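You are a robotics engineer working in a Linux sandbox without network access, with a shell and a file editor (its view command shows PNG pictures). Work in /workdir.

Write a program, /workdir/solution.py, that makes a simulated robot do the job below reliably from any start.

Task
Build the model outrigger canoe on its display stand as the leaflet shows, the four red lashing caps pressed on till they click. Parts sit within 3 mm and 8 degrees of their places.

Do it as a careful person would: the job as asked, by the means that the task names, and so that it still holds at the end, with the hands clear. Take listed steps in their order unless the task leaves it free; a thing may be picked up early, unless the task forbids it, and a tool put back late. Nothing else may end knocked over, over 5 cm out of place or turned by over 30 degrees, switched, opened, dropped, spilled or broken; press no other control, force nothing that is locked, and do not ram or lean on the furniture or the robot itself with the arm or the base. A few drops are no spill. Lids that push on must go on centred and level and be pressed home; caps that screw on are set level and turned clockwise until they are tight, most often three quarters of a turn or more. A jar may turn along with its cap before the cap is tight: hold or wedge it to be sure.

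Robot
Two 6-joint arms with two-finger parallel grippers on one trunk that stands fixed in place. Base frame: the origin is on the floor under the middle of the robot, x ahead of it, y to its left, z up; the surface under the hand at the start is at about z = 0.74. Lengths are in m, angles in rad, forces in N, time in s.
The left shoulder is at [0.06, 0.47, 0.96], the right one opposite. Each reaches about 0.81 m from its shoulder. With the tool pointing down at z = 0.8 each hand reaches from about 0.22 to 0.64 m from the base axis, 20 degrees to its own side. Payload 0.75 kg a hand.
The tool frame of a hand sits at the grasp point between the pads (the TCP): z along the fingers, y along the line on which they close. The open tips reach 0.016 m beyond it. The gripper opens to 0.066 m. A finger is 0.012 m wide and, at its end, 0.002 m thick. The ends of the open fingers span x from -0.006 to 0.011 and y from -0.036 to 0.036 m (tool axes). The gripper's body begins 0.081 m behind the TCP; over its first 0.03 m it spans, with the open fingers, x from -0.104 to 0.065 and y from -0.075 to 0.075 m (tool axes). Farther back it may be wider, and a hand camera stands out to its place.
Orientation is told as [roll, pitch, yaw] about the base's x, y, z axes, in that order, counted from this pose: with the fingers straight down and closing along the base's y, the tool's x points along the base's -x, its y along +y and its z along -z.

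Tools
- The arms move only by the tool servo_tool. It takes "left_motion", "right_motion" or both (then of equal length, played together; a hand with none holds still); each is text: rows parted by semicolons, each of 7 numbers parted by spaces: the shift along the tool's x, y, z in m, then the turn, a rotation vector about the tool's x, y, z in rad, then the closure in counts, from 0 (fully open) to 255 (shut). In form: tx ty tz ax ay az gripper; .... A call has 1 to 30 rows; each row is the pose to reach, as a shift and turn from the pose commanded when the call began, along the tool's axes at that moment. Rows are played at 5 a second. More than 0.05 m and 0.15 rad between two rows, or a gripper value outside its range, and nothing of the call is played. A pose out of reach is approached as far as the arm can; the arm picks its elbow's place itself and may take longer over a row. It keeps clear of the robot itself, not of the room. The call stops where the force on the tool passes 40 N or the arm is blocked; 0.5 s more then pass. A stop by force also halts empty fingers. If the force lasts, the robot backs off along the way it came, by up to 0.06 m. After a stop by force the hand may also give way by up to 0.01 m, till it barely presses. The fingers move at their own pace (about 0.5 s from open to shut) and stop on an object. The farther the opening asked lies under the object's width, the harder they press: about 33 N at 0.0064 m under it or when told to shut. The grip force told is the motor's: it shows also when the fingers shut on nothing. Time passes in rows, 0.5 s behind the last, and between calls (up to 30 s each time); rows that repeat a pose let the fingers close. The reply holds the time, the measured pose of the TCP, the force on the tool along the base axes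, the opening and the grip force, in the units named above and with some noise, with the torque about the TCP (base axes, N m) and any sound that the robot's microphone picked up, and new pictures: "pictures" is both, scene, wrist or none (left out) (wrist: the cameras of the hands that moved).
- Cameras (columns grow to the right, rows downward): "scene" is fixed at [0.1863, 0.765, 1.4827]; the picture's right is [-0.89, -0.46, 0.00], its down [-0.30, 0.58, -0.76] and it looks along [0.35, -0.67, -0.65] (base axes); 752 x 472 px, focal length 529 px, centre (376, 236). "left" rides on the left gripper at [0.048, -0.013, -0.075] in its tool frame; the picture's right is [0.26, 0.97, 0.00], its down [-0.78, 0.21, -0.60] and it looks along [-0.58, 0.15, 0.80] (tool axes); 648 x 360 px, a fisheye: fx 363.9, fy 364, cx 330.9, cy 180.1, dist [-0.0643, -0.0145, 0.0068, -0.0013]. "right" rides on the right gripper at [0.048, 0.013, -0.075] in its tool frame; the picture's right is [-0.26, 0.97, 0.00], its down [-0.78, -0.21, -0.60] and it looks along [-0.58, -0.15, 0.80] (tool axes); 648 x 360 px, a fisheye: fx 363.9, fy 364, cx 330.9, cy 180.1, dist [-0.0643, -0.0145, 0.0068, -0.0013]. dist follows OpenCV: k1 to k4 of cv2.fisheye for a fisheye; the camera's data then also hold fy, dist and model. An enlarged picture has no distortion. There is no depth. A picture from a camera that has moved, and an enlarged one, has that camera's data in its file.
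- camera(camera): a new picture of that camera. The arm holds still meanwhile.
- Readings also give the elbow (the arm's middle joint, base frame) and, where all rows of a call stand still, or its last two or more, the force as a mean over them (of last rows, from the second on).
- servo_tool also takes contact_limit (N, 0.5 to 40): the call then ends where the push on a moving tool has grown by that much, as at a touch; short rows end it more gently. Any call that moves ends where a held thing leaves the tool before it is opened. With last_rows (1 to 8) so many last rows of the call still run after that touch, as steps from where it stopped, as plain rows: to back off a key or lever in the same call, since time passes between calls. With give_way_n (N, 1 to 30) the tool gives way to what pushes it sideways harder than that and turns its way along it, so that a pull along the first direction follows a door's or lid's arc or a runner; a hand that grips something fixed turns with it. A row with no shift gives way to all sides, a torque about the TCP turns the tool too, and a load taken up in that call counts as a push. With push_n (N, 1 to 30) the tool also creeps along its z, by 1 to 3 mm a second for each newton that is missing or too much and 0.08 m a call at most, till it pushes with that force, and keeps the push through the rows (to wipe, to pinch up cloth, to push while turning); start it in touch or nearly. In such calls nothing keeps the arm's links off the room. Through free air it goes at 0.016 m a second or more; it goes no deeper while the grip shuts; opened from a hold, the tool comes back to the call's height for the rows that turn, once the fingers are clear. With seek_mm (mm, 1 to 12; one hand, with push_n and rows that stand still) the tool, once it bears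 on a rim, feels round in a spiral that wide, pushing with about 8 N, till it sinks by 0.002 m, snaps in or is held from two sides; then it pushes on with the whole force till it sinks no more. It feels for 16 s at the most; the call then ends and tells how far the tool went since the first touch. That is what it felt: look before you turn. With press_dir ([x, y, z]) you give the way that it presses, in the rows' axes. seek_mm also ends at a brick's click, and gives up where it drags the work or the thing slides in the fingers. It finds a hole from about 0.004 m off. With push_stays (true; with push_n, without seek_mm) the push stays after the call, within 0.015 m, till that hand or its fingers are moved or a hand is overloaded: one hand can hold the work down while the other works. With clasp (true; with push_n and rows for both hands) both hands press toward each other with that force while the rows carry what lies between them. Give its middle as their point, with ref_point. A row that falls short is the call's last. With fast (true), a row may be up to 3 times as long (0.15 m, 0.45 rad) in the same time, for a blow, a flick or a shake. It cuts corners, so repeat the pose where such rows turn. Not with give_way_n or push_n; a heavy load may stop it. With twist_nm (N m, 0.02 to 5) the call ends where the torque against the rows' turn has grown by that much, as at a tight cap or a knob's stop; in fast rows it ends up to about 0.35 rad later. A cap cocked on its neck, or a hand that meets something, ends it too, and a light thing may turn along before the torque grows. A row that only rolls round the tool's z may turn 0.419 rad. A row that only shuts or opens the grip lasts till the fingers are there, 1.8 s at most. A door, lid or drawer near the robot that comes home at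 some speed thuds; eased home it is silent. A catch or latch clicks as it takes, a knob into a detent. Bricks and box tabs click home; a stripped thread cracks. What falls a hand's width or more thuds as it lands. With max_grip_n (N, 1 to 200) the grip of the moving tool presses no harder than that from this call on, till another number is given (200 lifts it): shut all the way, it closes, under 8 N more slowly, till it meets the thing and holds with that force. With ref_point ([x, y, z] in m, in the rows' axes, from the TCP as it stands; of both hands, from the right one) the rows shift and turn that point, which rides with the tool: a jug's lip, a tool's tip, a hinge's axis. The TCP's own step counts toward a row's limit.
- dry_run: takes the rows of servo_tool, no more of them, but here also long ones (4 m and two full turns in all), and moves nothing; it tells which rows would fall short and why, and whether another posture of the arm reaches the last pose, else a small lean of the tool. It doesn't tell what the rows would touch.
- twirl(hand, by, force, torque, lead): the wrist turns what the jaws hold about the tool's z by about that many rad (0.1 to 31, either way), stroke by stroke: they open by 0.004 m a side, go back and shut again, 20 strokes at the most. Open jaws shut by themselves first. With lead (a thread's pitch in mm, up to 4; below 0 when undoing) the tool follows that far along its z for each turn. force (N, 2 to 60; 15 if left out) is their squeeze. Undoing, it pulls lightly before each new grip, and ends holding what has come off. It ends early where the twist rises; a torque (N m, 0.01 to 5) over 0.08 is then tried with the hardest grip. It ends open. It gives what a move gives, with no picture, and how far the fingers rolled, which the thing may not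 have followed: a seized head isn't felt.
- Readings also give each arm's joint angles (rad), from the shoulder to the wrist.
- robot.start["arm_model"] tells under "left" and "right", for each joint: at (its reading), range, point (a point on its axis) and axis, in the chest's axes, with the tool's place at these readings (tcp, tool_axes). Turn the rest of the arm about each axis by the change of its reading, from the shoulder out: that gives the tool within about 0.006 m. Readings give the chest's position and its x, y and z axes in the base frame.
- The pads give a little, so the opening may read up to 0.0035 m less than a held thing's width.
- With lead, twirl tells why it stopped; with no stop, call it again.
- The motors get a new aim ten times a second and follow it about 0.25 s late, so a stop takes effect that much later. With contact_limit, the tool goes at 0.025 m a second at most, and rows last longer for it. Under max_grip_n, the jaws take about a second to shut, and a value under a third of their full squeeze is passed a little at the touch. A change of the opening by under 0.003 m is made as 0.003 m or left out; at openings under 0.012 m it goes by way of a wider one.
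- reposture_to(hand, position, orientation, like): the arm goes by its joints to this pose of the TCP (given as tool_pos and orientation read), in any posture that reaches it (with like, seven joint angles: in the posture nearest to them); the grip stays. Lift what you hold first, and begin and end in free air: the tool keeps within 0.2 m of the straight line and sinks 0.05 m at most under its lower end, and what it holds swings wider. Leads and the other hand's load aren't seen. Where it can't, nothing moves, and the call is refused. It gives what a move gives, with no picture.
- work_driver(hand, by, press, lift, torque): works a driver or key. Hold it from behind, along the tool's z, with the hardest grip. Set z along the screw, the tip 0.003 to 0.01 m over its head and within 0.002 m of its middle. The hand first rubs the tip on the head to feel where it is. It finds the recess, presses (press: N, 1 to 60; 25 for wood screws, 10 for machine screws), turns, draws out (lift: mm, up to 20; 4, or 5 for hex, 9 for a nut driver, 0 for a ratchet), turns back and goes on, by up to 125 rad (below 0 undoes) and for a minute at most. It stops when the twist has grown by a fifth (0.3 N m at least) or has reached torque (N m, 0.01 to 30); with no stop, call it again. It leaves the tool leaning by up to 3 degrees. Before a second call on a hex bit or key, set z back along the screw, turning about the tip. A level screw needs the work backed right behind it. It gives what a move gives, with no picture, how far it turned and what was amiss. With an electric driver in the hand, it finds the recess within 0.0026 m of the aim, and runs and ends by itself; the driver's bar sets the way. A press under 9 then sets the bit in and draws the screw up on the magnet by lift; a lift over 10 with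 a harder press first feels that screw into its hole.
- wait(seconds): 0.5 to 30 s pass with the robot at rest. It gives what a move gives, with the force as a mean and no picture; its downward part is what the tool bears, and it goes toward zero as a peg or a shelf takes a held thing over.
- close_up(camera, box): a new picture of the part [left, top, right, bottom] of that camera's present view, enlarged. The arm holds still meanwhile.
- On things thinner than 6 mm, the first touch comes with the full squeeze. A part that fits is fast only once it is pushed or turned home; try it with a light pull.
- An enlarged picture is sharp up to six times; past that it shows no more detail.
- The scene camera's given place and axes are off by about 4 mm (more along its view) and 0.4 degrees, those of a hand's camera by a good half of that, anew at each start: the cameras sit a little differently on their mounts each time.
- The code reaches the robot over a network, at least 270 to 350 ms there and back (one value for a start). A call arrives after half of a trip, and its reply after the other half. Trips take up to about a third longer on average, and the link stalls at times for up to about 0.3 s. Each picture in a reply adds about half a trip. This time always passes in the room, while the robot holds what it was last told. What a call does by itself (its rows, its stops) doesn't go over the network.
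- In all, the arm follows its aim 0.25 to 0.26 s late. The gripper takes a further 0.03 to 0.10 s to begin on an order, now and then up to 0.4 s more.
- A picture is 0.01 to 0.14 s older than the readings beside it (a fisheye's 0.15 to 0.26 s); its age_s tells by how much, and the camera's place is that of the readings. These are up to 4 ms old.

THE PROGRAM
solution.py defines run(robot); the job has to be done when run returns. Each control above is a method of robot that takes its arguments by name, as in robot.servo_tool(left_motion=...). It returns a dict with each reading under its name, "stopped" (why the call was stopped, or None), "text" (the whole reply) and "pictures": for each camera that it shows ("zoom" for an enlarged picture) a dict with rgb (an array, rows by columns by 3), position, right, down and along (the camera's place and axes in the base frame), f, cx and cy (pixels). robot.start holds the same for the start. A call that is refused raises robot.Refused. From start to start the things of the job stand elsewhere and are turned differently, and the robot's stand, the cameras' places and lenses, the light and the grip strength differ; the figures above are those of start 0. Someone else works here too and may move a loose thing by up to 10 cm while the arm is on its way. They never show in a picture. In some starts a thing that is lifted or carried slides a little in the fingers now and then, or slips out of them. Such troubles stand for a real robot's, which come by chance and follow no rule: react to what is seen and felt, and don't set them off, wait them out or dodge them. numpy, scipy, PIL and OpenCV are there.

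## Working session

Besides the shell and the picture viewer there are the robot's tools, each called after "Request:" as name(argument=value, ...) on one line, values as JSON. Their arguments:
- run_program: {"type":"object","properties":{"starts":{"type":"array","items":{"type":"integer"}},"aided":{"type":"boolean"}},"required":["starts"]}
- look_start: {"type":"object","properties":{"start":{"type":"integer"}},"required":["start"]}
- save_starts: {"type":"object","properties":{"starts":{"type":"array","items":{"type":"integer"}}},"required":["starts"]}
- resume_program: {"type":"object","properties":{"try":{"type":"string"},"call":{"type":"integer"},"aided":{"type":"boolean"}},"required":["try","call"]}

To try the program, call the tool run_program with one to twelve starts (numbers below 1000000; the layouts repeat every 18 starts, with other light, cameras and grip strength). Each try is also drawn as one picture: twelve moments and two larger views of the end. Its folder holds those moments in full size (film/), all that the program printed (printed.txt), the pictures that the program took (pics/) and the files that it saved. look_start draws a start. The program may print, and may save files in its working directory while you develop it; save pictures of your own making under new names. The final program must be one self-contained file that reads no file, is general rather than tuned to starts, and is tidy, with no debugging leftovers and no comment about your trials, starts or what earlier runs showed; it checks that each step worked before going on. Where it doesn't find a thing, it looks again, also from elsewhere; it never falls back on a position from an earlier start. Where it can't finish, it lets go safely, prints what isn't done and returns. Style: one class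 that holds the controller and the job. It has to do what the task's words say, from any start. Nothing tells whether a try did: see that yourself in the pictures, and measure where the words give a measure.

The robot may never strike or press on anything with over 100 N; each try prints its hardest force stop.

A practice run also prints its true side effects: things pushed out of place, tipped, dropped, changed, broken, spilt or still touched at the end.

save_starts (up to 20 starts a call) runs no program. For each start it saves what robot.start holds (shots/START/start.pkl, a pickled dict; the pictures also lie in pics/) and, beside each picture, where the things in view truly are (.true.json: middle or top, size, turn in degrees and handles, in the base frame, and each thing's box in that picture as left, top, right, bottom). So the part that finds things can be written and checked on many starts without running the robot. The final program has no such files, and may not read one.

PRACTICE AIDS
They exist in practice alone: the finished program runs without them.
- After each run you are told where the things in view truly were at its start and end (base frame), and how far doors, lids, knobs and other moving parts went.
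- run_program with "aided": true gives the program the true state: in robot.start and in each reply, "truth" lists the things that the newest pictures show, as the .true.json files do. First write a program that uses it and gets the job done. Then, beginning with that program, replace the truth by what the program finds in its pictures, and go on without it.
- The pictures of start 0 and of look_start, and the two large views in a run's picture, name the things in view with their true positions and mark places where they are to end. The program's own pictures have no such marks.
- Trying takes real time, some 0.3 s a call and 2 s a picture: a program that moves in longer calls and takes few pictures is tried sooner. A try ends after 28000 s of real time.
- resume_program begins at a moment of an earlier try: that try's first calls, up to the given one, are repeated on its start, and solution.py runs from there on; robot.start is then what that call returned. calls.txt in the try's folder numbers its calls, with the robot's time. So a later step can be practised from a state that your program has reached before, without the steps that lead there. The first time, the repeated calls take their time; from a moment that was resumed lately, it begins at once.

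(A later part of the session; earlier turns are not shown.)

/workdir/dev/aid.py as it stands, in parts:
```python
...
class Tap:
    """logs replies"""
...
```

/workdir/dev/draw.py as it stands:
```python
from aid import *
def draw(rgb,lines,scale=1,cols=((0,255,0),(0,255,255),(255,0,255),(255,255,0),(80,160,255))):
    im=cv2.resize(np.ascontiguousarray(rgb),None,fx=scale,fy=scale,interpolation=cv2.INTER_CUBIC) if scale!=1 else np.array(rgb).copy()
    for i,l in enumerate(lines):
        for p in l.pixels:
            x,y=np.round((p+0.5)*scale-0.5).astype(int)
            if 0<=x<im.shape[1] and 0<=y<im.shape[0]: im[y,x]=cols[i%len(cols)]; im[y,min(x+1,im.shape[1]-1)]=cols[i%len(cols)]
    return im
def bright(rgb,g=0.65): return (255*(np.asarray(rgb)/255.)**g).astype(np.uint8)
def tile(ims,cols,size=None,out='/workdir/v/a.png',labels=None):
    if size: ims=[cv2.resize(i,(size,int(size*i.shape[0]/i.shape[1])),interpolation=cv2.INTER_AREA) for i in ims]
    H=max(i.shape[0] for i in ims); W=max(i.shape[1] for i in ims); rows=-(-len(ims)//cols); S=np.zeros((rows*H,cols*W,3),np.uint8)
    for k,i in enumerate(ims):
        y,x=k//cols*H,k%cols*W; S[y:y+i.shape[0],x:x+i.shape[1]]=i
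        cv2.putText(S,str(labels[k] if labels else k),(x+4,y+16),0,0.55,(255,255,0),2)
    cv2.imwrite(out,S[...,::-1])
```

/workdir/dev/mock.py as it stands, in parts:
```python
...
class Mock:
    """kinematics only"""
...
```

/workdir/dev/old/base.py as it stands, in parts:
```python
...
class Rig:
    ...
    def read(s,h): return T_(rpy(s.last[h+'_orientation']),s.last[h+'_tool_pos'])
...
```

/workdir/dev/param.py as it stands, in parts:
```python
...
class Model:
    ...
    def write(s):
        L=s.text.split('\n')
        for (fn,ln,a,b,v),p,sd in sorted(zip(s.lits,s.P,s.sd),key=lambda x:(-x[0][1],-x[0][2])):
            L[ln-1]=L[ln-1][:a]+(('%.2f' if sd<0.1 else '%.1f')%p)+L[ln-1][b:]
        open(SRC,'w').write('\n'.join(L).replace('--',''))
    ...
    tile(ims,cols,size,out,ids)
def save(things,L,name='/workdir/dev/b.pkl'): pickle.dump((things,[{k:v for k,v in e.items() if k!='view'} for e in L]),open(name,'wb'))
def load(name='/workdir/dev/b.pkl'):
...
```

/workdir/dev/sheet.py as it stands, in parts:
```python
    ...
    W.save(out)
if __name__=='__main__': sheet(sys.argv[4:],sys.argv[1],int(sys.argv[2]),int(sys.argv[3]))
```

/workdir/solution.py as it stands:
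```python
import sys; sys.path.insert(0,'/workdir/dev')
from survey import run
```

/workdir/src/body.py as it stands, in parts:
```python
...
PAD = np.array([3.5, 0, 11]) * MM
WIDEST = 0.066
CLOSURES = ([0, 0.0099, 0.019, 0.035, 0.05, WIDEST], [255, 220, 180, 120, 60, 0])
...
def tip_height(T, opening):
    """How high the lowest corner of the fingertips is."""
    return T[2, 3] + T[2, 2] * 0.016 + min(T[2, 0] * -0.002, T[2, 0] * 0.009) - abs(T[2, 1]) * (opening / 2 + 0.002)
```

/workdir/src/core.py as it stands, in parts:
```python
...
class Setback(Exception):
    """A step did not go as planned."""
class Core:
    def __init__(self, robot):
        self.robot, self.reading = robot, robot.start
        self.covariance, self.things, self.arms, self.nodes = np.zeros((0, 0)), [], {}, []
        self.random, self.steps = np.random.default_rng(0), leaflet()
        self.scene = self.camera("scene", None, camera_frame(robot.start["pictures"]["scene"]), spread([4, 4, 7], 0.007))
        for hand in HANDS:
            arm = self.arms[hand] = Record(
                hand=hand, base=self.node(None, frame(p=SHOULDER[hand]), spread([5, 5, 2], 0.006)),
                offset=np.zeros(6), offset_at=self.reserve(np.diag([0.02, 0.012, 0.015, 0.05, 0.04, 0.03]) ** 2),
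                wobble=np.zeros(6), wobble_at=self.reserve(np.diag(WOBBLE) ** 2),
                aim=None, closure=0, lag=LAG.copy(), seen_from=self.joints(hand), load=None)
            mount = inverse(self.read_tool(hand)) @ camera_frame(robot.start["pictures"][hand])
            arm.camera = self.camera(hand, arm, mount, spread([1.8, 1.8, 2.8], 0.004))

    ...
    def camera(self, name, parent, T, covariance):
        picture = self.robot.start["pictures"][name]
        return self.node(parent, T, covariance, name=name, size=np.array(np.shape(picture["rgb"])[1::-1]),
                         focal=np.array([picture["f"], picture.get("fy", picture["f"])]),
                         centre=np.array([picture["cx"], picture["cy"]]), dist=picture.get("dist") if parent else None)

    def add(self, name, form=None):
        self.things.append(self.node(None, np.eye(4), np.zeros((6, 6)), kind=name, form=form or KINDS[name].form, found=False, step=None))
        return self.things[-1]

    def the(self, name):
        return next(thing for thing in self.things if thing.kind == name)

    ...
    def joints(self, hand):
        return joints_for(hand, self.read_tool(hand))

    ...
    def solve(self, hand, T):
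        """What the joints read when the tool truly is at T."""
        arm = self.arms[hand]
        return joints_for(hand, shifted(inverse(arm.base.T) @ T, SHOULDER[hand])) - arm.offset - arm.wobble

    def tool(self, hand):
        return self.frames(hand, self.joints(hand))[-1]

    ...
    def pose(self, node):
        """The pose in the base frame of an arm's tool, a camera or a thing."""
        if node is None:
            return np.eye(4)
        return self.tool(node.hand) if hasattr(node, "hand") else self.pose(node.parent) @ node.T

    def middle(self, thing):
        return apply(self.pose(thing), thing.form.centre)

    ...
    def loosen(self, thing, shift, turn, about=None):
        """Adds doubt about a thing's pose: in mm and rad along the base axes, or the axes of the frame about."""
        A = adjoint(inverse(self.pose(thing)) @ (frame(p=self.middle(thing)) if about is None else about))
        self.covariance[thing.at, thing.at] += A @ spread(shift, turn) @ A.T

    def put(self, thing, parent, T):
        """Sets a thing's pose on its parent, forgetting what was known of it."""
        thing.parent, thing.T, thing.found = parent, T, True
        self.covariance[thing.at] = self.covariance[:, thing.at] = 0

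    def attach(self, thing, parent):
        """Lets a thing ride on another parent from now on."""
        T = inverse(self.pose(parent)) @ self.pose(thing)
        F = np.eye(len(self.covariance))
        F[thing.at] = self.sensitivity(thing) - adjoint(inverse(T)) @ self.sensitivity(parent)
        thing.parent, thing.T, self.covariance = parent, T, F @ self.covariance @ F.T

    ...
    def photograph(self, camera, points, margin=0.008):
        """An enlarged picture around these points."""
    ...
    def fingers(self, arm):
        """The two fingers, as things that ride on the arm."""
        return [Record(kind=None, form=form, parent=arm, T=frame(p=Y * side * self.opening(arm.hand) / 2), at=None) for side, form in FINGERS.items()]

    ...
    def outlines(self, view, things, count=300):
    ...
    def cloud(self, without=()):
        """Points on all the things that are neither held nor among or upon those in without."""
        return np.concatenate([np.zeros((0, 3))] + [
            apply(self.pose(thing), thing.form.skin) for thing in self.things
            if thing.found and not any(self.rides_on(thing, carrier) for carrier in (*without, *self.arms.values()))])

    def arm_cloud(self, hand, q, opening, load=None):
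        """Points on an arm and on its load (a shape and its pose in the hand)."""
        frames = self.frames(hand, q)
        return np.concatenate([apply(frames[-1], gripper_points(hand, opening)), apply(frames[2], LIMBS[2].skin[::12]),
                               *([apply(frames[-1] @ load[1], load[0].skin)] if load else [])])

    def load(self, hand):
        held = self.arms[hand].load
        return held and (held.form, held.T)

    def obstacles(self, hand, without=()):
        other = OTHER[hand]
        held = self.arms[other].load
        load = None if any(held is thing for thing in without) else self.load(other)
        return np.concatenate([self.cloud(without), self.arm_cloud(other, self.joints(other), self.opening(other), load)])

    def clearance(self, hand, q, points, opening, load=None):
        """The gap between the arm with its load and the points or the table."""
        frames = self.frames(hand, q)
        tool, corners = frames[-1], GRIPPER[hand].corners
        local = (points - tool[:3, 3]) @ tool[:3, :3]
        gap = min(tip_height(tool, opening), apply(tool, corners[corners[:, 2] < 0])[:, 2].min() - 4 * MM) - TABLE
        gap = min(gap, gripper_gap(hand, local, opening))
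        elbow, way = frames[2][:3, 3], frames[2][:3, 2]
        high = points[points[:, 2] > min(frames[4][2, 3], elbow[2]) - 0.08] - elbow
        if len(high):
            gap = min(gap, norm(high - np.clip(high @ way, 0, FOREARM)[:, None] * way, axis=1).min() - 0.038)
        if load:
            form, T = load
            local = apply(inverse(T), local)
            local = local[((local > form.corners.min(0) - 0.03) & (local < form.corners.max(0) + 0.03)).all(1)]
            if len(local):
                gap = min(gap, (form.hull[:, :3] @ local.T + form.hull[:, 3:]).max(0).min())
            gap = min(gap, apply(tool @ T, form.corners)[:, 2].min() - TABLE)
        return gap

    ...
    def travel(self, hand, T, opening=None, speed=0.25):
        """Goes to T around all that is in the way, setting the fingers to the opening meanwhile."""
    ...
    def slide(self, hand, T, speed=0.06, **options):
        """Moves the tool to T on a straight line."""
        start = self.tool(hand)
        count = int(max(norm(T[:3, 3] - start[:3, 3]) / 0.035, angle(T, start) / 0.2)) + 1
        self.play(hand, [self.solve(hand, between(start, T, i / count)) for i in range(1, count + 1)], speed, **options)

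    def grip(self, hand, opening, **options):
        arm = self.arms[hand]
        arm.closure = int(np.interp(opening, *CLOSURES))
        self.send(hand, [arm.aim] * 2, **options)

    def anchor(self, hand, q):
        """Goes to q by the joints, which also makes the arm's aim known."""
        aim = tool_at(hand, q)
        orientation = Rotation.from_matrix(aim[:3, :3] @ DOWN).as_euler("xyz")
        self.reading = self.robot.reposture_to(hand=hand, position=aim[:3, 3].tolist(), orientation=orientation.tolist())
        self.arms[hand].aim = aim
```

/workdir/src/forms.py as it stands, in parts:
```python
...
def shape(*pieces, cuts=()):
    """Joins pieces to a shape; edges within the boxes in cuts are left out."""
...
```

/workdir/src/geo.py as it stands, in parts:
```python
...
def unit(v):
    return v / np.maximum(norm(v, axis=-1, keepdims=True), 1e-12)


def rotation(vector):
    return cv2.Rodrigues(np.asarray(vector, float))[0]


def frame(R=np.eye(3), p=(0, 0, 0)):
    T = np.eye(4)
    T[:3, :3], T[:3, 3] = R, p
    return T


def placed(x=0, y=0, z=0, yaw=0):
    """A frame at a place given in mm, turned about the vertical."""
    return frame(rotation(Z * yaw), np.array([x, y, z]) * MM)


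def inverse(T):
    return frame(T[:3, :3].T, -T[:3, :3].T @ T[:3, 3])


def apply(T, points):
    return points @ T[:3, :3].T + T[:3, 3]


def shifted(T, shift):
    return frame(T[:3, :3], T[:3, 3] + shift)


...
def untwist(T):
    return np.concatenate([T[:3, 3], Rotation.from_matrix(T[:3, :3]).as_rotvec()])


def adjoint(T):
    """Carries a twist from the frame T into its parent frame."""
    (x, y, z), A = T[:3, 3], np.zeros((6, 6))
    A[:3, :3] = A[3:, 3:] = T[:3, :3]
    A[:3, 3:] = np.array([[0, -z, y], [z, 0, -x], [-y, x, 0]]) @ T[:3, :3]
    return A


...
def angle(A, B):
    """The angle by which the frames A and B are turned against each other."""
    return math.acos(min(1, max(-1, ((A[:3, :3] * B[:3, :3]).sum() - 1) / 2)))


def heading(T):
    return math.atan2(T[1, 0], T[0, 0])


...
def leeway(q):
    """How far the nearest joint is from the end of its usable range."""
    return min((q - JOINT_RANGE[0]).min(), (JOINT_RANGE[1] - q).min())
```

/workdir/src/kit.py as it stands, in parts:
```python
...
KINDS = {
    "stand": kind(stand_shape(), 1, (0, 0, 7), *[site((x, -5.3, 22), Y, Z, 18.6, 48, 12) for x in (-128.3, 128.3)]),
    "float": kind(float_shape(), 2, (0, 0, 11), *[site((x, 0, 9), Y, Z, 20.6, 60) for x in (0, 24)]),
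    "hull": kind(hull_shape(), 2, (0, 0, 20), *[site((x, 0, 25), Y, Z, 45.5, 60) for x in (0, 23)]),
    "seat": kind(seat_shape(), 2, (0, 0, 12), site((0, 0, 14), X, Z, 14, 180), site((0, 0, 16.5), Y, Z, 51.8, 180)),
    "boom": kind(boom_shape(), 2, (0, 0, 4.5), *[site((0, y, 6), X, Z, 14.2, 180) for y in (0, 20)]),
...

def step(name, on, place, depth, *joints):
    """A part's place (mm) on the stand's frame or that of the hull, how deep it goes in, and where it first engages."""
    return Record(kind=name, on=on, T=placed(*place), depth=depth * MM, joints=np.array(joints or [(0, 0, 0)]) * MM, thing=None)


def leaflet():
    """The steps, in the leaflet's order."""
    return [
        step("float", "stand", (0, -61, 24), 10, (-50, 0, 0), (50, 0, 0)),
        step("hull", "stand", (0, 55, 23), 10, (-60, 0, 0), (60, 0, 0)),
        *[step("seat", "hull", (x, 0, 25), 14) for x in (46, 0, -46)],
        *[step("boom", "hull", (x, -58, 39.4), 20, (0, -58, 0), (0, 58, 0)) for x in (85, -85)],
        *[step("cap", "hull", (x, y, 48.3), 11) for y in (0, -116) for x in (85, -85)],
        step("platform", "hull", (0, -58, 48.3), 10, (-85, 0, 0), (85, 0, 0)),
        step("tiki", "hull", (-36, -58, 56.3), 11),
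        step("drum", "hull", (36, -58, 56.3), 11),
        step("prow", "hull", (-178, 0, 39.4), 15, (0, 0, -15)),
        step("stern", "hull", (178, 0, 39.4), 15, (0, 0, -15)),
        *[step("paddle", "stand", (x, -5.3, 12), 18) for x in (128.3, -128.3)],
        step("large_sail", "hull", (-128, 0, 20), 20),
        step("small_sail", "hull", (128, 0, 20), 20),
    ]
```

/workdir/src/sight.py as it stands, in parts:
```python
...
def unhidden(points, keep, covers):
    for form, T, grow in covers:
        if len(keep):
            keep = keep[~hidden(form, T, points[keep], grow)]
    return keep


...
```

```bash
cd /workdir && python - <<'EOF'
s=open('src/kit.py').read()
s=s[:s.index('def step(')]+'''def leaflet():
    """The steps in the leaflet's order.

    Each has a part's place on the stand (mm), how deep the part goes in, and its joints: the step that holds it there
    and the point of the part that first engages.
    """
    steps = []

    def step(name, place, depth, *joints):
        steps.append(Record(kind=name, T=placed(*place), depth=depth * MM, thing=None, done=False,
                            hosts=[host for host, _ in joints], points=np.array([point for _, point in joints]) * MM))
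        return steps[-1]

    keel, foot = 23, (0, 0, 0)
    deck = keel + 39.4
    stand = step("stand", (0, 0, 0), 0)
    outrigger = step("float", (0, -61, keel), 11, (stand, (-50, 0, 0)), (stand, (50, 0, 0)))
    hull = step("hull", (0, 55, keel), 11, (stand, (-60, 0, 0)), (stand, (60, 0, 0)))
    for x in (46, 0, -46):
        step("seat", (x, 55, deck - 14), 14, (hull, foot))
    booms = [step("boom", (x, -3, deck), 19.6, (hull, (0, 58, 0)), (outrigger, (0, -58, 0))) for x in (85, -85)]
    for host, x in itertools.product((hull, outrigger), (85, -85)):
        step("cap", (x, host.T[1, 3] / MM, deck + 8.8), 10.8, (host, foot))
    platform = step("platform", (0, -3, deck + 8.8), 10.2, (booms[0], (85, 0, 0)), (booms[1], (-85, 0, 0)))
    step("tiki", (-36, -3, deck + 16.8), 11, (platform, foot))
    step("drum", (36, -3, deck + 16.8), 11, (platform, foot))
    step("prow", (-178, 55, deck), 15.2, (hull, (0, 0, -15.2)))
    step("stern", (178, 55, deck), 15.2, (hull, (0, 0, -15.2)))
    for x in (128.3, -128.3):
        step("paddle", (x, -5.3, 12), 18.3, (stand, foot))
    step("large_sail", (-128, 55, deck - 20), 20, (hull, foot))
    step("small_sail", (128, 55, deck - 20), 20, (hull, foot))
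    return steps
'''
open('src/kit.py','w').write(s)
s=open('src/core.py').read()
s=s.replace("gap = min(tip_height(tool, opening), apply","gap = min(tip_height(tool, opening) + 6 * MM, apply")
open('src/core.py','w').write(s)
EOF
cat > src/hands.py <<'EOF'
from core import *

REST = {hand: frame(DOWN, [0.24, 0.42 * SIDE[hand], 1.05]) for hand in HANDS}


class Hands(Core):
    # -------------------------------------------------------------- looking

    def look(self, camera, things, points=None, margin=0.012):
        """Photographs the points, or else the things, and fits the things to the picture."""
        if points is None:
            points = np.concatenate([apply(self.pose(thing), thing.form.corners) for thing in things])
        return self.align(self.photograph(camera, points, margin), things)

    def viewpoint(self, hand, points, distances, busy=(), across=None, without=()):
        """A pose from which the hand's camera sees the points, apart from the busy points and not along the way across."""
        arm, centre, now = self.arms[hand], np.mean(points, 0), self.joints(hand)
        ahead, options = apply(arm.camera.T, unit(np.array([0, -0.25, 1]))) - arm.camera.T[:3, 3], []
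        for yaw, pitch, roll, distance in self.random.uniform([-2.4, -1.0, -0.6, distances[0]], [2.4, 0.9, 0.6, distances[1]], (500, 4)):
            R = rotation(Z * (yaw - 0.5 * SIDE[hand])) @ rotation(Y * pitch) @ rotation(X * roll) @ DOWN
            eye = centre - R @ ahead * distance
            options.append((frame(R, eye - R @ arm.camera.T[:3, 3]), eye))
        here = self.pose(arm.camera)
        if unit(apply(inverse(here), centre)) @ unit([0, -0.2, 1]) > 0.9 and distances[0] * 0.8 < norm(here[:3, 3] - centre) < distances[1] * 1.1:
            options.append((self.tool(hand), here[:3, 3]))
        rated = []
        for T, eye in options:
            q, ray = self.solve(hand, T), unit(centre - eye)
            if leeway(q) > 0.1 and T[0, 3] > 0.16 and ray[2] < -0.25:
                cost = norm(centre - eye) / distances[1] + 0.1 * norm(q - now) + (0 if across is None else 2 * (ray @ across) ** 2)
                rated.append((cost + max(0, 0.3 - leeway(q)), T, q, eye))
        bodies = [(form, W) for thing, form, W, _ in self.bodies(arm.camera)
                  if not any(thing is t for t in without) and not (thing == "finger" and norm(W[:3, 3] - self.tool(hand)[:3, 3]) < 0.04)]
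        solid, best = self.obstacles(hand), (np.inf, None)
        for cost, T, q, eye in sorted(rated, key=lambda option: option[0]):
            if cost >= best[0]:
                break
            if self.clearance(hand, q, solid, self.opening(hand), self.load(hand)) > 0.025 and (
                    not len(busy) or self.clearance(hand, q, busy, WIDEST) > 0.028):
                shown = unhidden(points - eye, np.arange(len(points)), [(form, shifted(W, -eye), -1 * MM) for form, W in bodies])
                best = min(best, (cost + 3 * (1 - len(shown) / len(points)), T), key=lambda option: option[0])
        return best[1]

    # -------------------------------------------------------------- choosing grasps

    def goal(self, step):
        """Where a step's part belongs, given where the parts that hold it are."""
        frames = [self.pose(host.thing) @ inverse(host.T) @ step.T for host in step.hosts]
        points = np.array([apply(W, point) for W, point in zip(frames, step.points)])
        R = frames[0][:3, :3]
        if len(points) == 2:
            R = rotation(np.cross(R @ unit(step.points[1] - step.points[0]), unit(points[1] - points[0]))) @ R
        return frame(R, points.mean(0) - R @ step.points.mean(0))

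    @staticmethod
    def spread_for(grasp):
        return min(WIDEST, grasp.width + 13 * MM)

    def raised(self, T, grasp):
        """The grasp's pose, moved up a little where the fingertips would touch the table."""
        return shifted(T, Z * np.clip(TABLE + 1.5 * MM - tip_height(T, self.spread_for(grasp)), 0, 5 * MM))

    def strain(self, hand, T, grasp, points, lift):
        """How awkward it is for the hand to stand at T, go up by lift, and back off; infinite where it can't."""
        q = self.solve(hand, T)
        room = leeway(q)
        if room < 0.03 or min(leeway(self.solve(hand, shifted(T, way))) for way in (lift, -T[:3, 2] * 0.045)) < 0:
            return np.inf
        gap = self.clearance(hand, q, points, self.spread_for(grasp))
        if gap < 2.5 * MM:
            return np.inf
        return 3 * max(0, 0.3 - room) + max(0, 1 - gap / (8 * MM)) + 0.5 * math.acos(max(-1, min(1, -T[2, 2]))) ** 2

    def near(self, points, W, thing):
        return points[norm(points - apply(W, thing.form.centre), axis=1) < thing.form.radius + 0.33]

    def stances(self, thing, W, hand, points, lift, only=None):
        """For each of the part's grasps, the least strain with the part at W, and the turn of the part that gives it."""
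        spec, points = KINDS[thing.kind], self.near(points, W, thing)
        strains = np.full((len(spec.grasps), len(spec.turns)), np.inf)
        for i, grasp in enumerate(spec.grasps):
            if only is None or only[i]:
                for j, turn in enumerate(spec.turns):
                    T = W @ turn @ grasp.T
                    if T[2, 2] < 0.3:
                        strains[i, j] = self.strain(hand, self.raised(T, grasp), grasp, points, lift)
        return strains.min(1), strains.argmin(1)

    def leverage(self, step):
        """For each grasp, a cost for being beside the part's weight and far from its joints."""
        spec = KINDS[step.kind]
        return np.array([norm((g.point - spec.weight_at)[:2]) / 0.06 + norm(g.point - step.points.mean(0)) / 0.15 for g in spec.grasps])

    def direct(self, step, thing):
        spec, points, best = KINDS[thing.kind], self.cloud([thing]), (np.inf,)
        for hand in HANDS:
            there, _ = self.stances(thing, self.goal(step), hand, points, Z * (step.depth + 0.02))
            here, turns = self.stances(thing, self.pose(thing), hand, points, Z * 0.04, np.isfinite(there))
            costs = here + 1.5 * there + self.leverage(step)
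            i = costs.argmin()
            if costs[i] < best[0]:
                best = costs[i], hand, spec.grasps[i], spec.turns[turns[i]]
        return best

    # -------------------------------------------------------------- taking and letting go

    def rename(self, thing, turn):
        """Gives a symmetric part the frame that is turned by turn."""
        A = adjoint(inverse(turn))
        thing.T = thing.T @ turn
        self.covariance[thing.at] = A @ self.covariance[thing.at]
        self.covariance[:, thing.at] = self.covariance[:, thing.at] @ A.T

    def settle(self, hand, T, point, within, tries=4, speed=0.05):
        """Goes to T and corrects till the point (in the tool's frame) is within these mm along the base axes."""
        for _ in range(tries):
            miss = apply(self.tool(hand), point) - apply(T, point)
            if norm(miss / (np.array(within) * MM)) < 1 and angle(self.tool(hand), T) < 0.012:
                return
            self.slide(hand, T, speed)

    def make_room(self, hand, poses, load=None):
        """Sends the other hand to its rest if it is in the way of these poses."""
        other = OTHER[hand]
        points = self.arm_cloud(other, self.joints(other), self.opening(other), self.load(other))
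        if any(self.clearance(hand, self.solve(hand, T), points, WIDEST, load, floor=0) < 0.028 for T in poses):
            self.travel(other, REST[other])

    def pick(self, thing, hand, grasp):
        arm, opening = self.arms[hand], self.spread_for(grasp)

        def stance(back):
            return self.raised(self.pose(thing) @ grasp.T, grasp) @ frame(p=-Z * back)

        self.make_room(hand, [stance(0), stance(0.045)])
        self.travel(hand, stance(0.045), WIDEST)
        self.sighted(arm.camera, thing)
        arm.closure = int(np.interp(opening, *CLOSURES))
        self.slide(hand, stance(0.02))
        self.sighted(arm.camera, thing, apply(self.pose(thing), grasp.point), fingers=True)
        self.slide(hand, stance(0))
        self.settle(hand, stance(0), PAD, [1.6, 1.6, 1.6], 3)
        self.grip(hand, 0)
        if not -5 * MM < self.opening(hand) - grasp.width < 2.5 * MM or self.opening(hand) < 1 * MM:
            raise Setback("the fingers closed to %.1f mm on the %s" % (self.opening(hand) / MM, thing.kind))
        self.attach(thing, arm)
        arm.load, arm.grasp = thing, grasp
        point, closing = apply(thing.T, grasp.point), thing.T[:3, :3] @ grasp.T[:3, 1]
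        R = rotation(np.cross(closing, Y))
        thing.T = frame(R, point * [1, 0, 1] - R @ point) @ thing.T
        self.loosen(thing, [0.7, 0.7, 0.5], [0.015, 0.025, 0.015], self.tool(hand) @ frame(p=PAD))

    def sighted(self, camera, thing, point=None, fingers=False):
        things = [thing, *(self.fingers(camera.parent) if fingers else [])]
        points = None if point is None else [point, *[apply(self.pose(finger), PAD) for finger in things[1:]]]
        if self.look(camera, things, points, 0.02 if point is None else min(0.045, 0.012 + thing.form.radius))[0] < 0.4:
            raise Setback("the %s is not where it was" % thing.kind)

    def release(self, hand, parent):
        arm = self.arms[hand]
        thing, arm.load = arm.load, None
        self.attach(thing, parent)
        self.grip(hand, self.spread_for(arm.grasp))
        self.loosen(thing, [0.7, 0.7, 1.5], 0.02)
        self.slide(hand, self.tool(hand) @ frame(p=-Z * 0.04), 0.1)
EOF
sed -i 's/def clearance(self, hand, q, points, opening, load=None):/def clearance(self, hand, q, points, opening, load=None, floor=TABLE):/; s/\[:, 2\].min() - 4 \* MM) - TABLE/[:, 2].min() - 4 * MM) - floor/; s/form.corners)\[:, 2\].min() - TABLE)/form.corners)[:, 2].min() - floor)/' src/core.py
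cat > dev/devkit.py <<'EOF'
"""development wrappers: logging, overlays, snapshots"""
from draw import *
import os,copy
class Dev:
    tag=''; keep=False
    def begin(s): s.views=[]; s.t0=time.time(); os.makedirs('o',exist_ok=True)
    def say(s,*a): print('[%d %.0fs]'%(s.robot.n,s.reading['t']),*a,flush=True)
    def align(s,view,things):
        sc=super().align(view,things); n=s.robot.n
        im=draw(bright(view.rgb),s.outlines(view,things,700)); cv2.putText(im,'%d %s %s'%(n,view.camera.name,' '.join('%s%.2f'%((t.kind or 'f')[:3],x) for t,x in zip(things,sc))),(5,im.shape[0]-8),0,0.7,(255,255,0),2)
        cv2.imwrite('o/%04d.jpg'%n,im[...,::-1],[1,88])
        if s.keep:
            arm=view.camera.parent
            pickle.dump(dict(pic=s.robot.last['pictures']['zoom'],Tc=s.pose(view.camera),cam=view.camera.name,mount=view.camera.T,w={h:s.opening(h) for h in HANDS},tools={h:s.tool(h) for h in HANDS},q={h:s.joints(h) for h in HANDS},
                things=[(t.kind,s.pose(t),getattr(t.parent,'hand',None)) for t in s.things if t.found],tag=s.tag),open('o/%04d.pkl'%n,'wb'))
        return sc
    def snap(s,name):
        d={k:v for k,v in vars(s).items() if k not in('robot','views')}; d['reading']={k:v for k,v in s.reading.items() if k!='pictures'}
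        forms={id(v.form):k for k,v in KINDS.items()}
        class P(pickle.Pickler):
            def persistent_id(p,o): return forms.get(id(o))
        P(open('snap_%s_%d.pkl'%(name,s.robot.n),'wb')).dump(d)
    def unsnap(s,path):
        class U(pickle.Unpickler):
            def persistent_load(p,k): return KINDS[k].form
        vars(s).update(U(open(path,'rb')).load()); s.robot.n=int(path.split('_')[-1][:-4]); s.begin()
def sheet(run,ids,cols=4,size=480,out='/workdir/v/a.png'):
    import glob
    d=glob.glob('/workdir/runs/%s*'%run)[0]; fs=sorted(glob.glob(d+'/o/*.jpg'))
    fs=[f for f in fs if (ids[0]<=int(f[-8:-4])<=ids[1] if isinstance(ids,tuple) else int(f[-8:-4]) in ids)]
    tile([cv2.imread(f)[...,::-1] for f in fs],cols,size,out,['']*len(fs))
if __name__=='__main__': sheet(sys.argv[1],eval(sys.argv[2]),*map(int,sys.argv[3:]))
EOF
cat > dev/exp1.py <<'EOF'
from devkit import *
from hands import *
class Exp(Dev,Hands):
    keep=True
    def setup(b):
        b.begin()
        for t in pickle.load(open('/workdir/dev/b.pkl','rb'))[0]:
            th=b.add(t.kind); b.put(th,None,t.T); b.loosen(th,[1,1,0.1],[1e-3,1e-3,0.01])
        b.steps[0].thing=b.the('stand')
        for h in HANDS: b.anchor(h,b.solve(h,shifted(b.tool(h),Z*0.01)))
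        for h in HANDS: b.travel(h,REST[h])
        big=[b.the(k) for k in('stand','hull','float')]; P=np.array([b.middle(t)+Z*0.03 for t in big])
        for h in HANDS:
            c=b.arms[h].camera; ray=None
            for w in (0.066,0.03,0.01):
                b.travel(h,b.viewpoint(h,P,(0.24,0.33),across=ray),w); ray=unit(P.mean(0)-b.pose(c)[:3,3])
                b.tag='cal'; b.say(h,b.look(c,big)); b.tag='fingers'; f=b.fingers(b.arms[h]); b.say(b.look(c,f,[apply(b.pose(x),PAD) for x in f],0.02),b.opening(h))
            b.travel(h,REST[h],WIDEST)
        b.tag=''; b.say('scene',b.look(b.scene,big))
    def second(b,step,hand,T):
        other=OTHER[hand]; th=b.arms[hand].load; G=b.goal(step); P=np.concatenate([apply(shifted(G,Z*(step.depth+z)),step.points) for z in(0.003,0.01)])
        busy=np.concatenate([b.arm_cloud(hand,b.solve(hand,shifted(T,Z*z)),0.03,b.load(hand)) for z in(0,0.05)])
        V=b.viewpoint(other,P,(0.2,0.36),busy,unit(P.mean(0)-(T@b.arms[hand].camera.T)[:3,3]),[th])
        if V is not None: b.travel(other,V,WIDEST)
        else: b.say('no viewpoint')
    def check(b,step,hand):
        th=step.thing; things=[th]+list({id(h):h.thing for h in step.hosts}.values()); P=np.concatenate([apply(b.pose(th),step.points),apply(shifted(b.goal(step),Z*step.depth),step.points)])
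        for h in(hand,OTHER[hand]):
            sc=b.look(b.arms[h].camera,things,P,0.035); b.say('  ',h,sc,'rel',b.rel(step))
    def rel(b,step):
        d=untwist(inverse(b.goal(step))@b.pose(step.thing)); return np.r_[d[:3]*1e3,np.degrees(d[3:])].round(1)
    def take(b,step,th):
        cost,hand,g,turn=b.direct(step,th); b.rename(th,turn); step.thing=th; b.say(step.kind,hand,'cost %.2f'%cost,g.point*1e3,'z',g.T[:3,2])
        b.pick(th,hand,g); b.say('grip',b.opening(hand),b.reading[hand+'_finger_force']); b.slide(hand,shifted(b.tool(hand),Z*0.04)); return hand
    def hover(b,step,hand):
        th=step.thing; spec=KINDS[th.kind]; pts=b.cloud()
        st=[b.strain(hand,b.goal(step)@t@inverse(th.T),b.arms[hand].grasp,pts,Z*0.03) for t in spec.turns]; b.rename(th,inverse(spec.turns[int(np.argmin(st))]))
        tg=lambda h:shifted(b.goal(step),Z*h)@inverse(th.T)
        b.make_room(hand,[tg(0),tg(0.06)],b.load(hand)); b.travel(hand,tg(step.depth+0.02)); b.second(step,hand,tg(0)); b.loosen(th,0.5,0.02); b.check(step,hand)
        pt=lambda:apply(th.T,step.points.mean(0))
        b.settle(hand,tg(step.depth+0.004),pt(),[1,1,1.5]); b.check(step,hand); b.settle(hand,tg(step.depth+0.003),pt(),[0.7,0.7,1.5]); b.say('hover',b.rel(step)); return tg
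    def lower(b,step,hand,tg,to=-0.004):
        for h in np.arange(step.depth-0.003,to-0.002,-0.004):
            b.slide(hand,tg(h),0.03,learn=False); r=b.rel(step); b.say('  down',round(h*1e3,1),r,b.reading[hand+'_contact_force'])
            if r[2]-h*1e3>3: break
    def letgo(b,step,hand):
        b.check(step,hand); b.release(hand,b.the('stand')); b.check(step,hand); step.done=True
    def drag(b,hand,to):
        st=b.the('stand'); spec=KINDS['stand']; pts=b.cloud([st]+[]); pts=np.concatenate([pts]+[apply(b.pose(t),t.form.skin) for t in b.things if t.parent is st])
        c=[b.strain(hand,b.pose(st)@g.T,g,pts,Z*0.01)+b.strain(hand,to@g.T,g,np.zeros((0,3)),Z*0.01) for g in spec.grasps]; g=spec.grasps[int(np.argmin(c))]; b.say('drag',min(c),g.point,g.T[:3,2])
        b.pick(st,hand,g); b.say('grip',b.opening(hand)); b.slide(hand,to@inverse(st.T),0.05,learn=False); b.say('pulled',untwist(inverse(to)@b.pose(st))*1e3,b.reading[hand+'_contact_force'])
        b.release(hand,None); W=b.pose(st); b.put(st,None,frame(rotation(Z*heading(W)),[*W[:2,3],TABLE])); b.loosen(st,[4,4,0.1],[1e-3,1e-3,0.05])
        b.say(b.look(b.scene,[st]),b.look(b.arms[hand].camera,[st]),untwist(inverse(to)@b.pose(st))*1e3)
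def run(robot):
    b=Exp(Tap(robot)); b.setup(); b.snap('cal')
    for i,k in((1,'float'),(2,'hull')):
        step=b.steps[i]; hand=b.take(step,b.the(k)); tg=b.hover(step,hand); b.lower(step,hand,tg); b.letgo(step,hand); b.snap(k)
        b.drag('left',placed(*[(455,60),(365,60)][i-1],740,-np.pi/2)); b.snap('drag')
EOF
cat > dev/t5.py <<'EOF'
import os; os.chdir('/tmp')
from mock import *
import exp1,sys
_cu=Mock.close_up
exp1.Exp.sighted=lambda *a,**k:None
exp1.Exp.keep=False
class M(Mock):
    def servo_tool(s,**kw):
        r=super().servo_tool(**kw)
        for h in HANDS:
            if r[h+'_grip_width']<1e-3: r[h+'_grip_width']=s.r[h+'_grip_width']=s.w.pop(0) if h+'_motion' in kw and not getattr(s,'c'+h,0) else getattr(s,'c'+h); setattr(s,'c'+h,r[h+'_grip_width'])
            elif h+'_motion' in kw: setattr(s,'c'+h,0)
        return r
m=M(4); m.w=[.02,.018,.045,.018]; exp1.run(m)
EOF
echo "import sys; sys.path.insert(0,'/workdir/dev')
from exp1 import run" > solution.py; cd dev && time python t5.py 2>&1 | grep -v "down\|rel\|\[0. 0\|nan" | tail -22
```

```text
[32 54s] grip 0.02 0.2
[47 71s] hover [-1.5  1.2 15.5 -0.   0.2  0.2]
[57 79s] drag 2.8206315074656418e-09 [-0.128 -0.005  0.022] [ 0.  0. -1.]
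[63 91s] grip 0.018
[64 96s] pulled [  7.028   7.604  26.894  40.666 -27.532  -1.79 ] [0.4, 0.1, 0.2]
[68 99s] [0.] [0.] [ 7.024  7.619  0.     0.     0.    -2.35 ]
[68 99s] hull left cost 0.88 [ 0.  0. 25.] z [-0.407  0.    -0.914]
[77 120s] grip 0.045 0.2
[92 140s] hover [ 0.4 -1.1 14.4 -0.1  0.2 -0.1]
[102 147s] drag 0.0 [-0.128 -0.005  0.022] [ 0.  0. -1.]
[106 158s] grip 0.018
[107 163s] pulled [  6.773   5.758  20.664  29.45  -28.657   0.685] [0.4, 0.1, 0.2]
[111 166s] [0.] [0.] [ 6.752  5.797  0.    -0.    -0.     0.263]
real	0m13.639s
user	0m15.702s
sys	0m0.788s
```

Request:
run_program(starts=[4], aided=true)

```text
start 4: the program crashed; ended at 163 s after 92 calls; force stops 0; side effects: none; picture: runs/013_start4/film.png
truly, at the start (base frame, m): canoe display stand middle [0.518, 0.05, 0.758], turned -90.0 degrees; canoe hull middle [0.317, 0.033, 0.769], turned -87.0 degrees; outrigger float middle [0.383, 0.076, 0.769], turned -91.0 degrees; outrigger boom middle [0.344, -0.452, 0.749], turned 105.0 degrees; outrigger boom middle [0.593, -0.148, 0.749], turned 71.0 degrees; canoe seat middle [0.425, -0.268, 0.751], turned -16.0 degrees; canoe seat middle [0.319, -0.254, 0.751], turned 146.0 degrees; canoe seat middle [0.404, -0.341, 0.751], turned -107.0 degrees; bamboo platform middle [0.531, -0.435, 0.753], turned -66.0 degrees; tiki figure middle [0.43, 0.246, 0.764], turned -78.0 degrees; little drum middle [0.305, 0.273, 0.755], turned 162.0 degrees; carved prow middle [0.515, 0.229, 0.746], turned 158.0 degrees; tall stern post middle [0.46, 0.462, 0.791], turned -90.0 degrees; paddle middle [0.385, 0.45, 0.799], turned -90.0 degrees; paddle middle [0.385, 0.37, 0.799], turned -90.0 degrees; large beige sail middle [0.56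, 0.443, 0.873], turned -90.0 degrees
truly, at the end (base frame, m): canoe display stand middle [0.483, 0.064, 0.758], turned -78.0 degrees; canoe hull middle [0.541, 0.074, 0.793], turned -76.0 degrees; outrigger float middle [0.423, 0.051, 0.791], turned -78.0 degrees; outrigger boom middle [0.344, -0.452, 0.749], turned 105.0 degrees; outrigger boom middle [0.593, -0.148, 0.749], turned 71.0 degrees; canoe seat middle [0.425, -0.268, 0.751], turned -16.0 degrees; canoe seat middle [0.319, -0.254, 0.751], turned 146.0 degrees; canoe seat middle [0.404, -0.341, 0.751], turned -107.0 degrees; bamboo platform middle [0.531, -0.435, 0.753], turned -66.0 degrees; tiki figure middle [0.43, 0.246, 0.764], turned -78.0 degrees; little drum middle [0.305, 0.273, 0.755], turned 162.0 degrees; carved prow middle [0.514, 0.232, 0.746], turned 159.0 degrees; tall stern post middle [0.46, 0.462, 0.791], turned -90.0 degrees; paddle middle [0.385, 0.45, 0.799], turned -90.0 degrees; paddle middle [0.385, 0.37, 0.799], turned -90.0 degrees; large beige sail middle [0.56, 0.443, 0.873], turned -90.0 degrees
] [-9.7, 8.9, 4.0]
[42 85s]   down 4.0 [ 0.9  0.8  4.   0.2 -0.2 -0. ] [-11.3, 10.0, 4.4]
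[43 86s]   down 0.0 [ 0.7  0.6  3.5  0.1 -0.1  0.1] [-11.4, 10.8, 9.6]
[44 86s]    left [0.75  0.567] rel [ 0.6  0.7  4.1  0.1 -0.1  0.1]
[45 86s]    right [0.573 0.769] rel [0.5 0.4 3.2 0.1 0.  0. ]
[48 91s]    left [0.724 0.604] rel [-0.5 -0.7  1.  -0.1  0.6  0.3]
[49 91s]    right [0.216 0.747] rel [-0.2 -1.   0.5 -0.5  0.9  0.3]
[49 91s] drag 3.389736628603515e-07 [-0.128 -0.005  0.022] [ 0.  0. -1.]
[56 106s] grip 0.0188
[57 111s] pulled [-0.561  2.807 -0.543  1.082  4.621  0.929] [18.3, -10.6, -8.1]
[61 114s] [0.257] [0.388] [  1.603   2.102  -0.002   0.149   0.235 200.155]
[61 114s] hull left cost 0.47 [ 0.  0. 25.] z [ 0.407  0.    -0.914]
[68 130s] grip 0.0468 23.2
[72 140s]    left [0.763 0.067] rel [ 1.  -1.6 24.9 -0.6  0.  -0.5]
[73 140s]    right [0.8   0.215] rel [-0.4 -1.7 22.8 -0.2  0.3 -0.2]
[78 145s]    left [0.75  0.092] rel [-1.4 -1.5  9.5 -0.4  0.4 -0.1]
[79 145s]    right [0.815 0.173] rel [-1.9 -0.8  9.6 -0.3  0.4  0.1]
[83 150s] hover [-0.9  0.7 12.   0.1  0.2 -0. ]
[84 151s]   down 8.0 [-0.2  0.9 11.4  0.3  0.2  0.1] [-11.5, 9.3, 7.5]
[85 151s]    left [0.743 0.116] rel [-0.4  1.  11.3  0.2  0.2  0.1]
[86 151s]    right [0.795 0.166] rel [-0.4  1.4 11.3  0.3  0.2  0.1]
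[89 156s]    left [0.255 0.179] rel [-0.1  2.2 13.1 -0.5 -0.  -0.9]
[90 156s]    right [0.236 0.164] rel [-0.1  2.7 13.6 -0.2 -0.1 -0.9]
[90 156s] drag 1.3525332592380565e-07 [-0.128 -0.005  0.022] [ 0.  0. -1.]
Traceback (most recent call last):
  File "/workdir/dev/exp1.py", line 58, in run
    b.drag('left',placed(*[(455,60),(365,60)][i-1],740,-np.pi/2)); b.snap('drag')
    ~~~~~~^^^^^^^^^^^^^^^^^^^^^^^^^^^^^^^^^^^^^^^^^^^^^^^^^^^^^^^
  File "/workdir/dev/exp1.py", line 51, in drag
    b.pick(st,hand,g); b.say('grip',b.opening(hand)); b.slide(hand,to@inverse(st.T),0.05,learn=False); b.say('pulled',untwist(inverse(to)@b.pose(st))*1e3,b.reading[hand+'_contact_force'])
    ~~~~~~^^^^^^^^^^^
  File "/workdir/src/hands.py", line 137, in pick
    self.sighted(arm.camera, thing)
    ~~~~~~~~~~~~^^^^^^^^^^^^^^^^^^^
  File "/workdir/src/hands.py", line 157, in sighted
    raise Setback("the %s is not where it was" % thing.kind)
core.Setback: the stand is not where it was
```

```bash
cd /workdir && head -32 runs/013_start4/printed.txt | cut -c1-130; cd dev && python devkit.py 013 "[7,8,11,14,31,32,35,36,38,39,44,45,48,49,72,73,85,86]" 6 330
```

```text
[6 13s] left [0.663 0.805 0.752]
[7 13s] [0.719 0.716] 0.0659
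[9 20s] left [0.689 0.794 0.774]
[10 20s] [0.83 0.67] 0.03
[12 24s] left [0.741 0.775 0.747]
[13 24s] [0.604 0.71 ] 0.0099
[16 36s] right [0.684 0.827 0.754]
[17 36s] [0.708 0.739] 0.0659
[20 45s] right [0.732 0.729 0.769]
[21 45s] [0.694 0.629] 0.03
[23 51s] right [0.731 0.763 0.774]
[24 51s] [0.726 0.231] 0.0099
[26 58s] scene [0.721 0.767 0.783]
[26 58s] float left cost 0.13 [0. 0. 9.] z [ 0.208  0.    -0.978]
[32 69s] grip 0.0196 22.9
[36 78s]    left [0.737 0.685] rel [-0.9  0.1 30.2 -0.1  0.3 -0.1]
[37 78s]    right [0.519 0.729] rel [-0.3  0.1 30.2 -0.9 -0.1  0. ]
[39 81s]    left [0.742 0.642] rel [-0.3 -0.1 15.   0.1  0.   0. ]
[40 81s]    right [0.477 0.73 ] rel [-0.  -0.4 14.2 -0.1 -0.1  0. ]
[40 81s] hover [-0.  -0.4 14.2 -0.1 -0.1  0. ]
[41 84s]   down 8.0 [-0.1 -0.7  6.4 -0.2  0.1  0. ] [-9.7, 8.9, 4.0]
[42 85s]   down 4.0 [ 0.9  0.8  4.   0.2 -0.2 -0. ] [-11.3, 10.0, 4.4]
[43 86s]   down 0.0 [ 0.7  0.6  3.5  0.1 -0.1  0.1] [-11.4, 10.8, 9.6]
[44 86s]    left [0.75  0.567] rel [ 0.6  0.7  4.1  0.1 -0.1  0.1]
[45 86s]    right [0.573 0.769] rel [0.5 0.4 3.2 0.1 0.  0. ]
[48 91s]    left [0.724 0.604] rel [-0.5 -0.7  1.  -0.1  0.6  0.3]
[49 91s]    right [0.216 0.747] rel [-0.2 -1.   0.5 -0.5  0.9  0.3]
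[49 91s] drag 3.389736628603515e-07 [-0.128 -0.005  0.022] [ 0.  0. -1.]
[56 106s] grip 0.0188
[57 111s] pulled [-0.561  2.807 -0.543  1.082  4.621  0.929] [18.3, -10.6, -8.1]
[61 114s] [0.257] [0.388] [  1.603   2.102  -0.002   0.149   0.235 200.155]
[61 114s] hull left cost 0.47 [ 0.  0. 25.] z [ 0.407  0.    -0.914]
```

View /workdir/v/a.png

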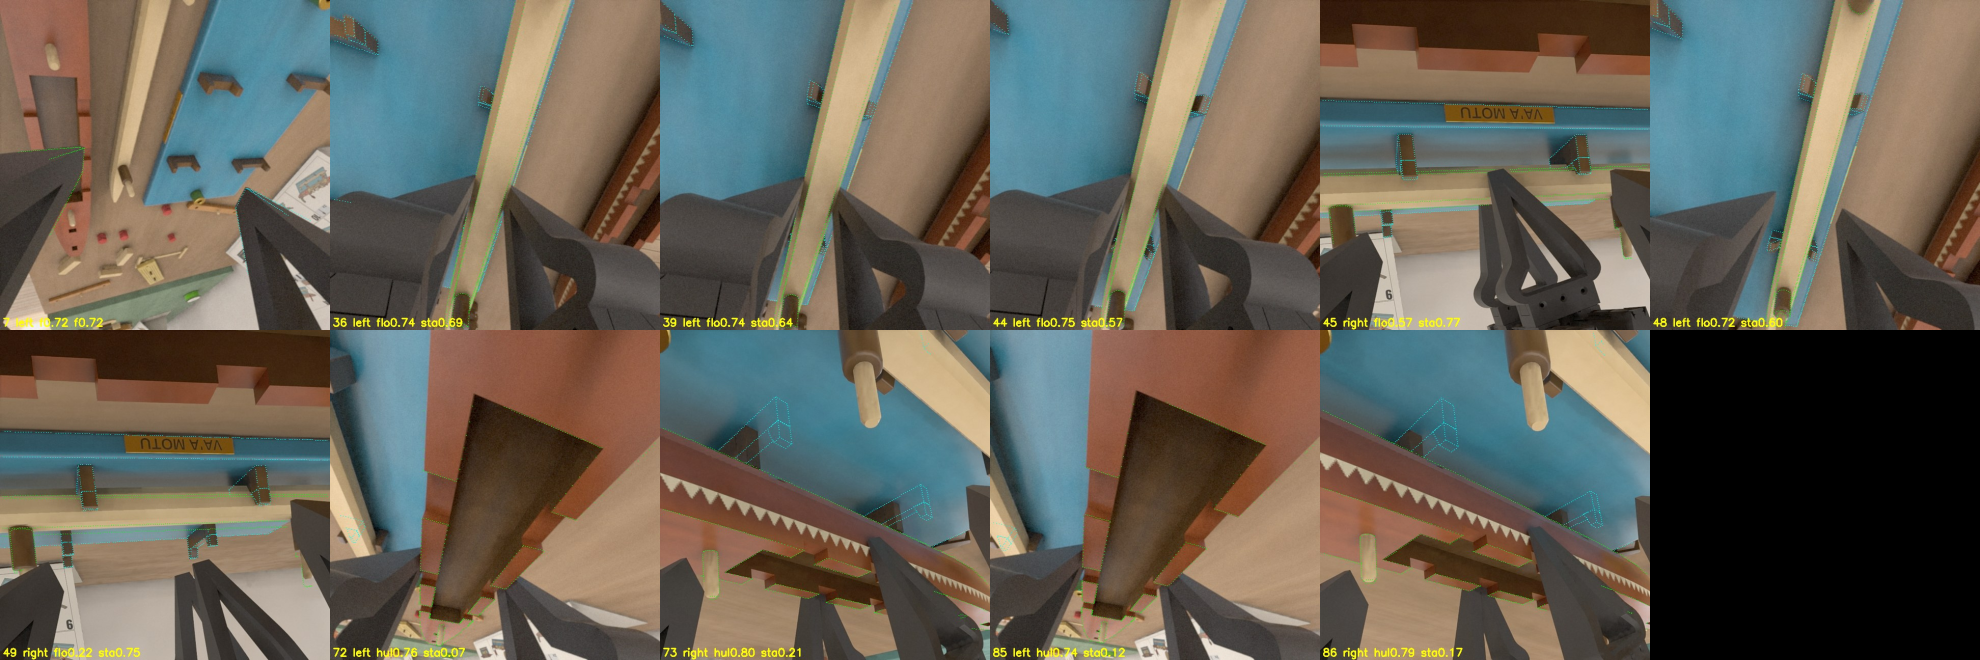

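```bash
cd /workdir
cd dev && python - <<'EOF'
from draw import *
ims=[]
for n,box in((37,(0,150,648,480)),(45,(0,150,648,480)),(49,(0,150,648,480)),(73,(0,60,648,390))):
    r=bright(pickle.load(open('/workdir/runs/013_start4/o/%04d.pkl'%n,'rb'))['pic']['rgb'],0.55)[box[1]:box[3],box[0]:box[2]][::-1,::-1]
    ims.append(cv2.resize(r,None,fx=1.4,fy=1.4,interpolation=cv2.INTER_CUBIC))
tile(ims,2)
EOF
```

```text
(no output)
```

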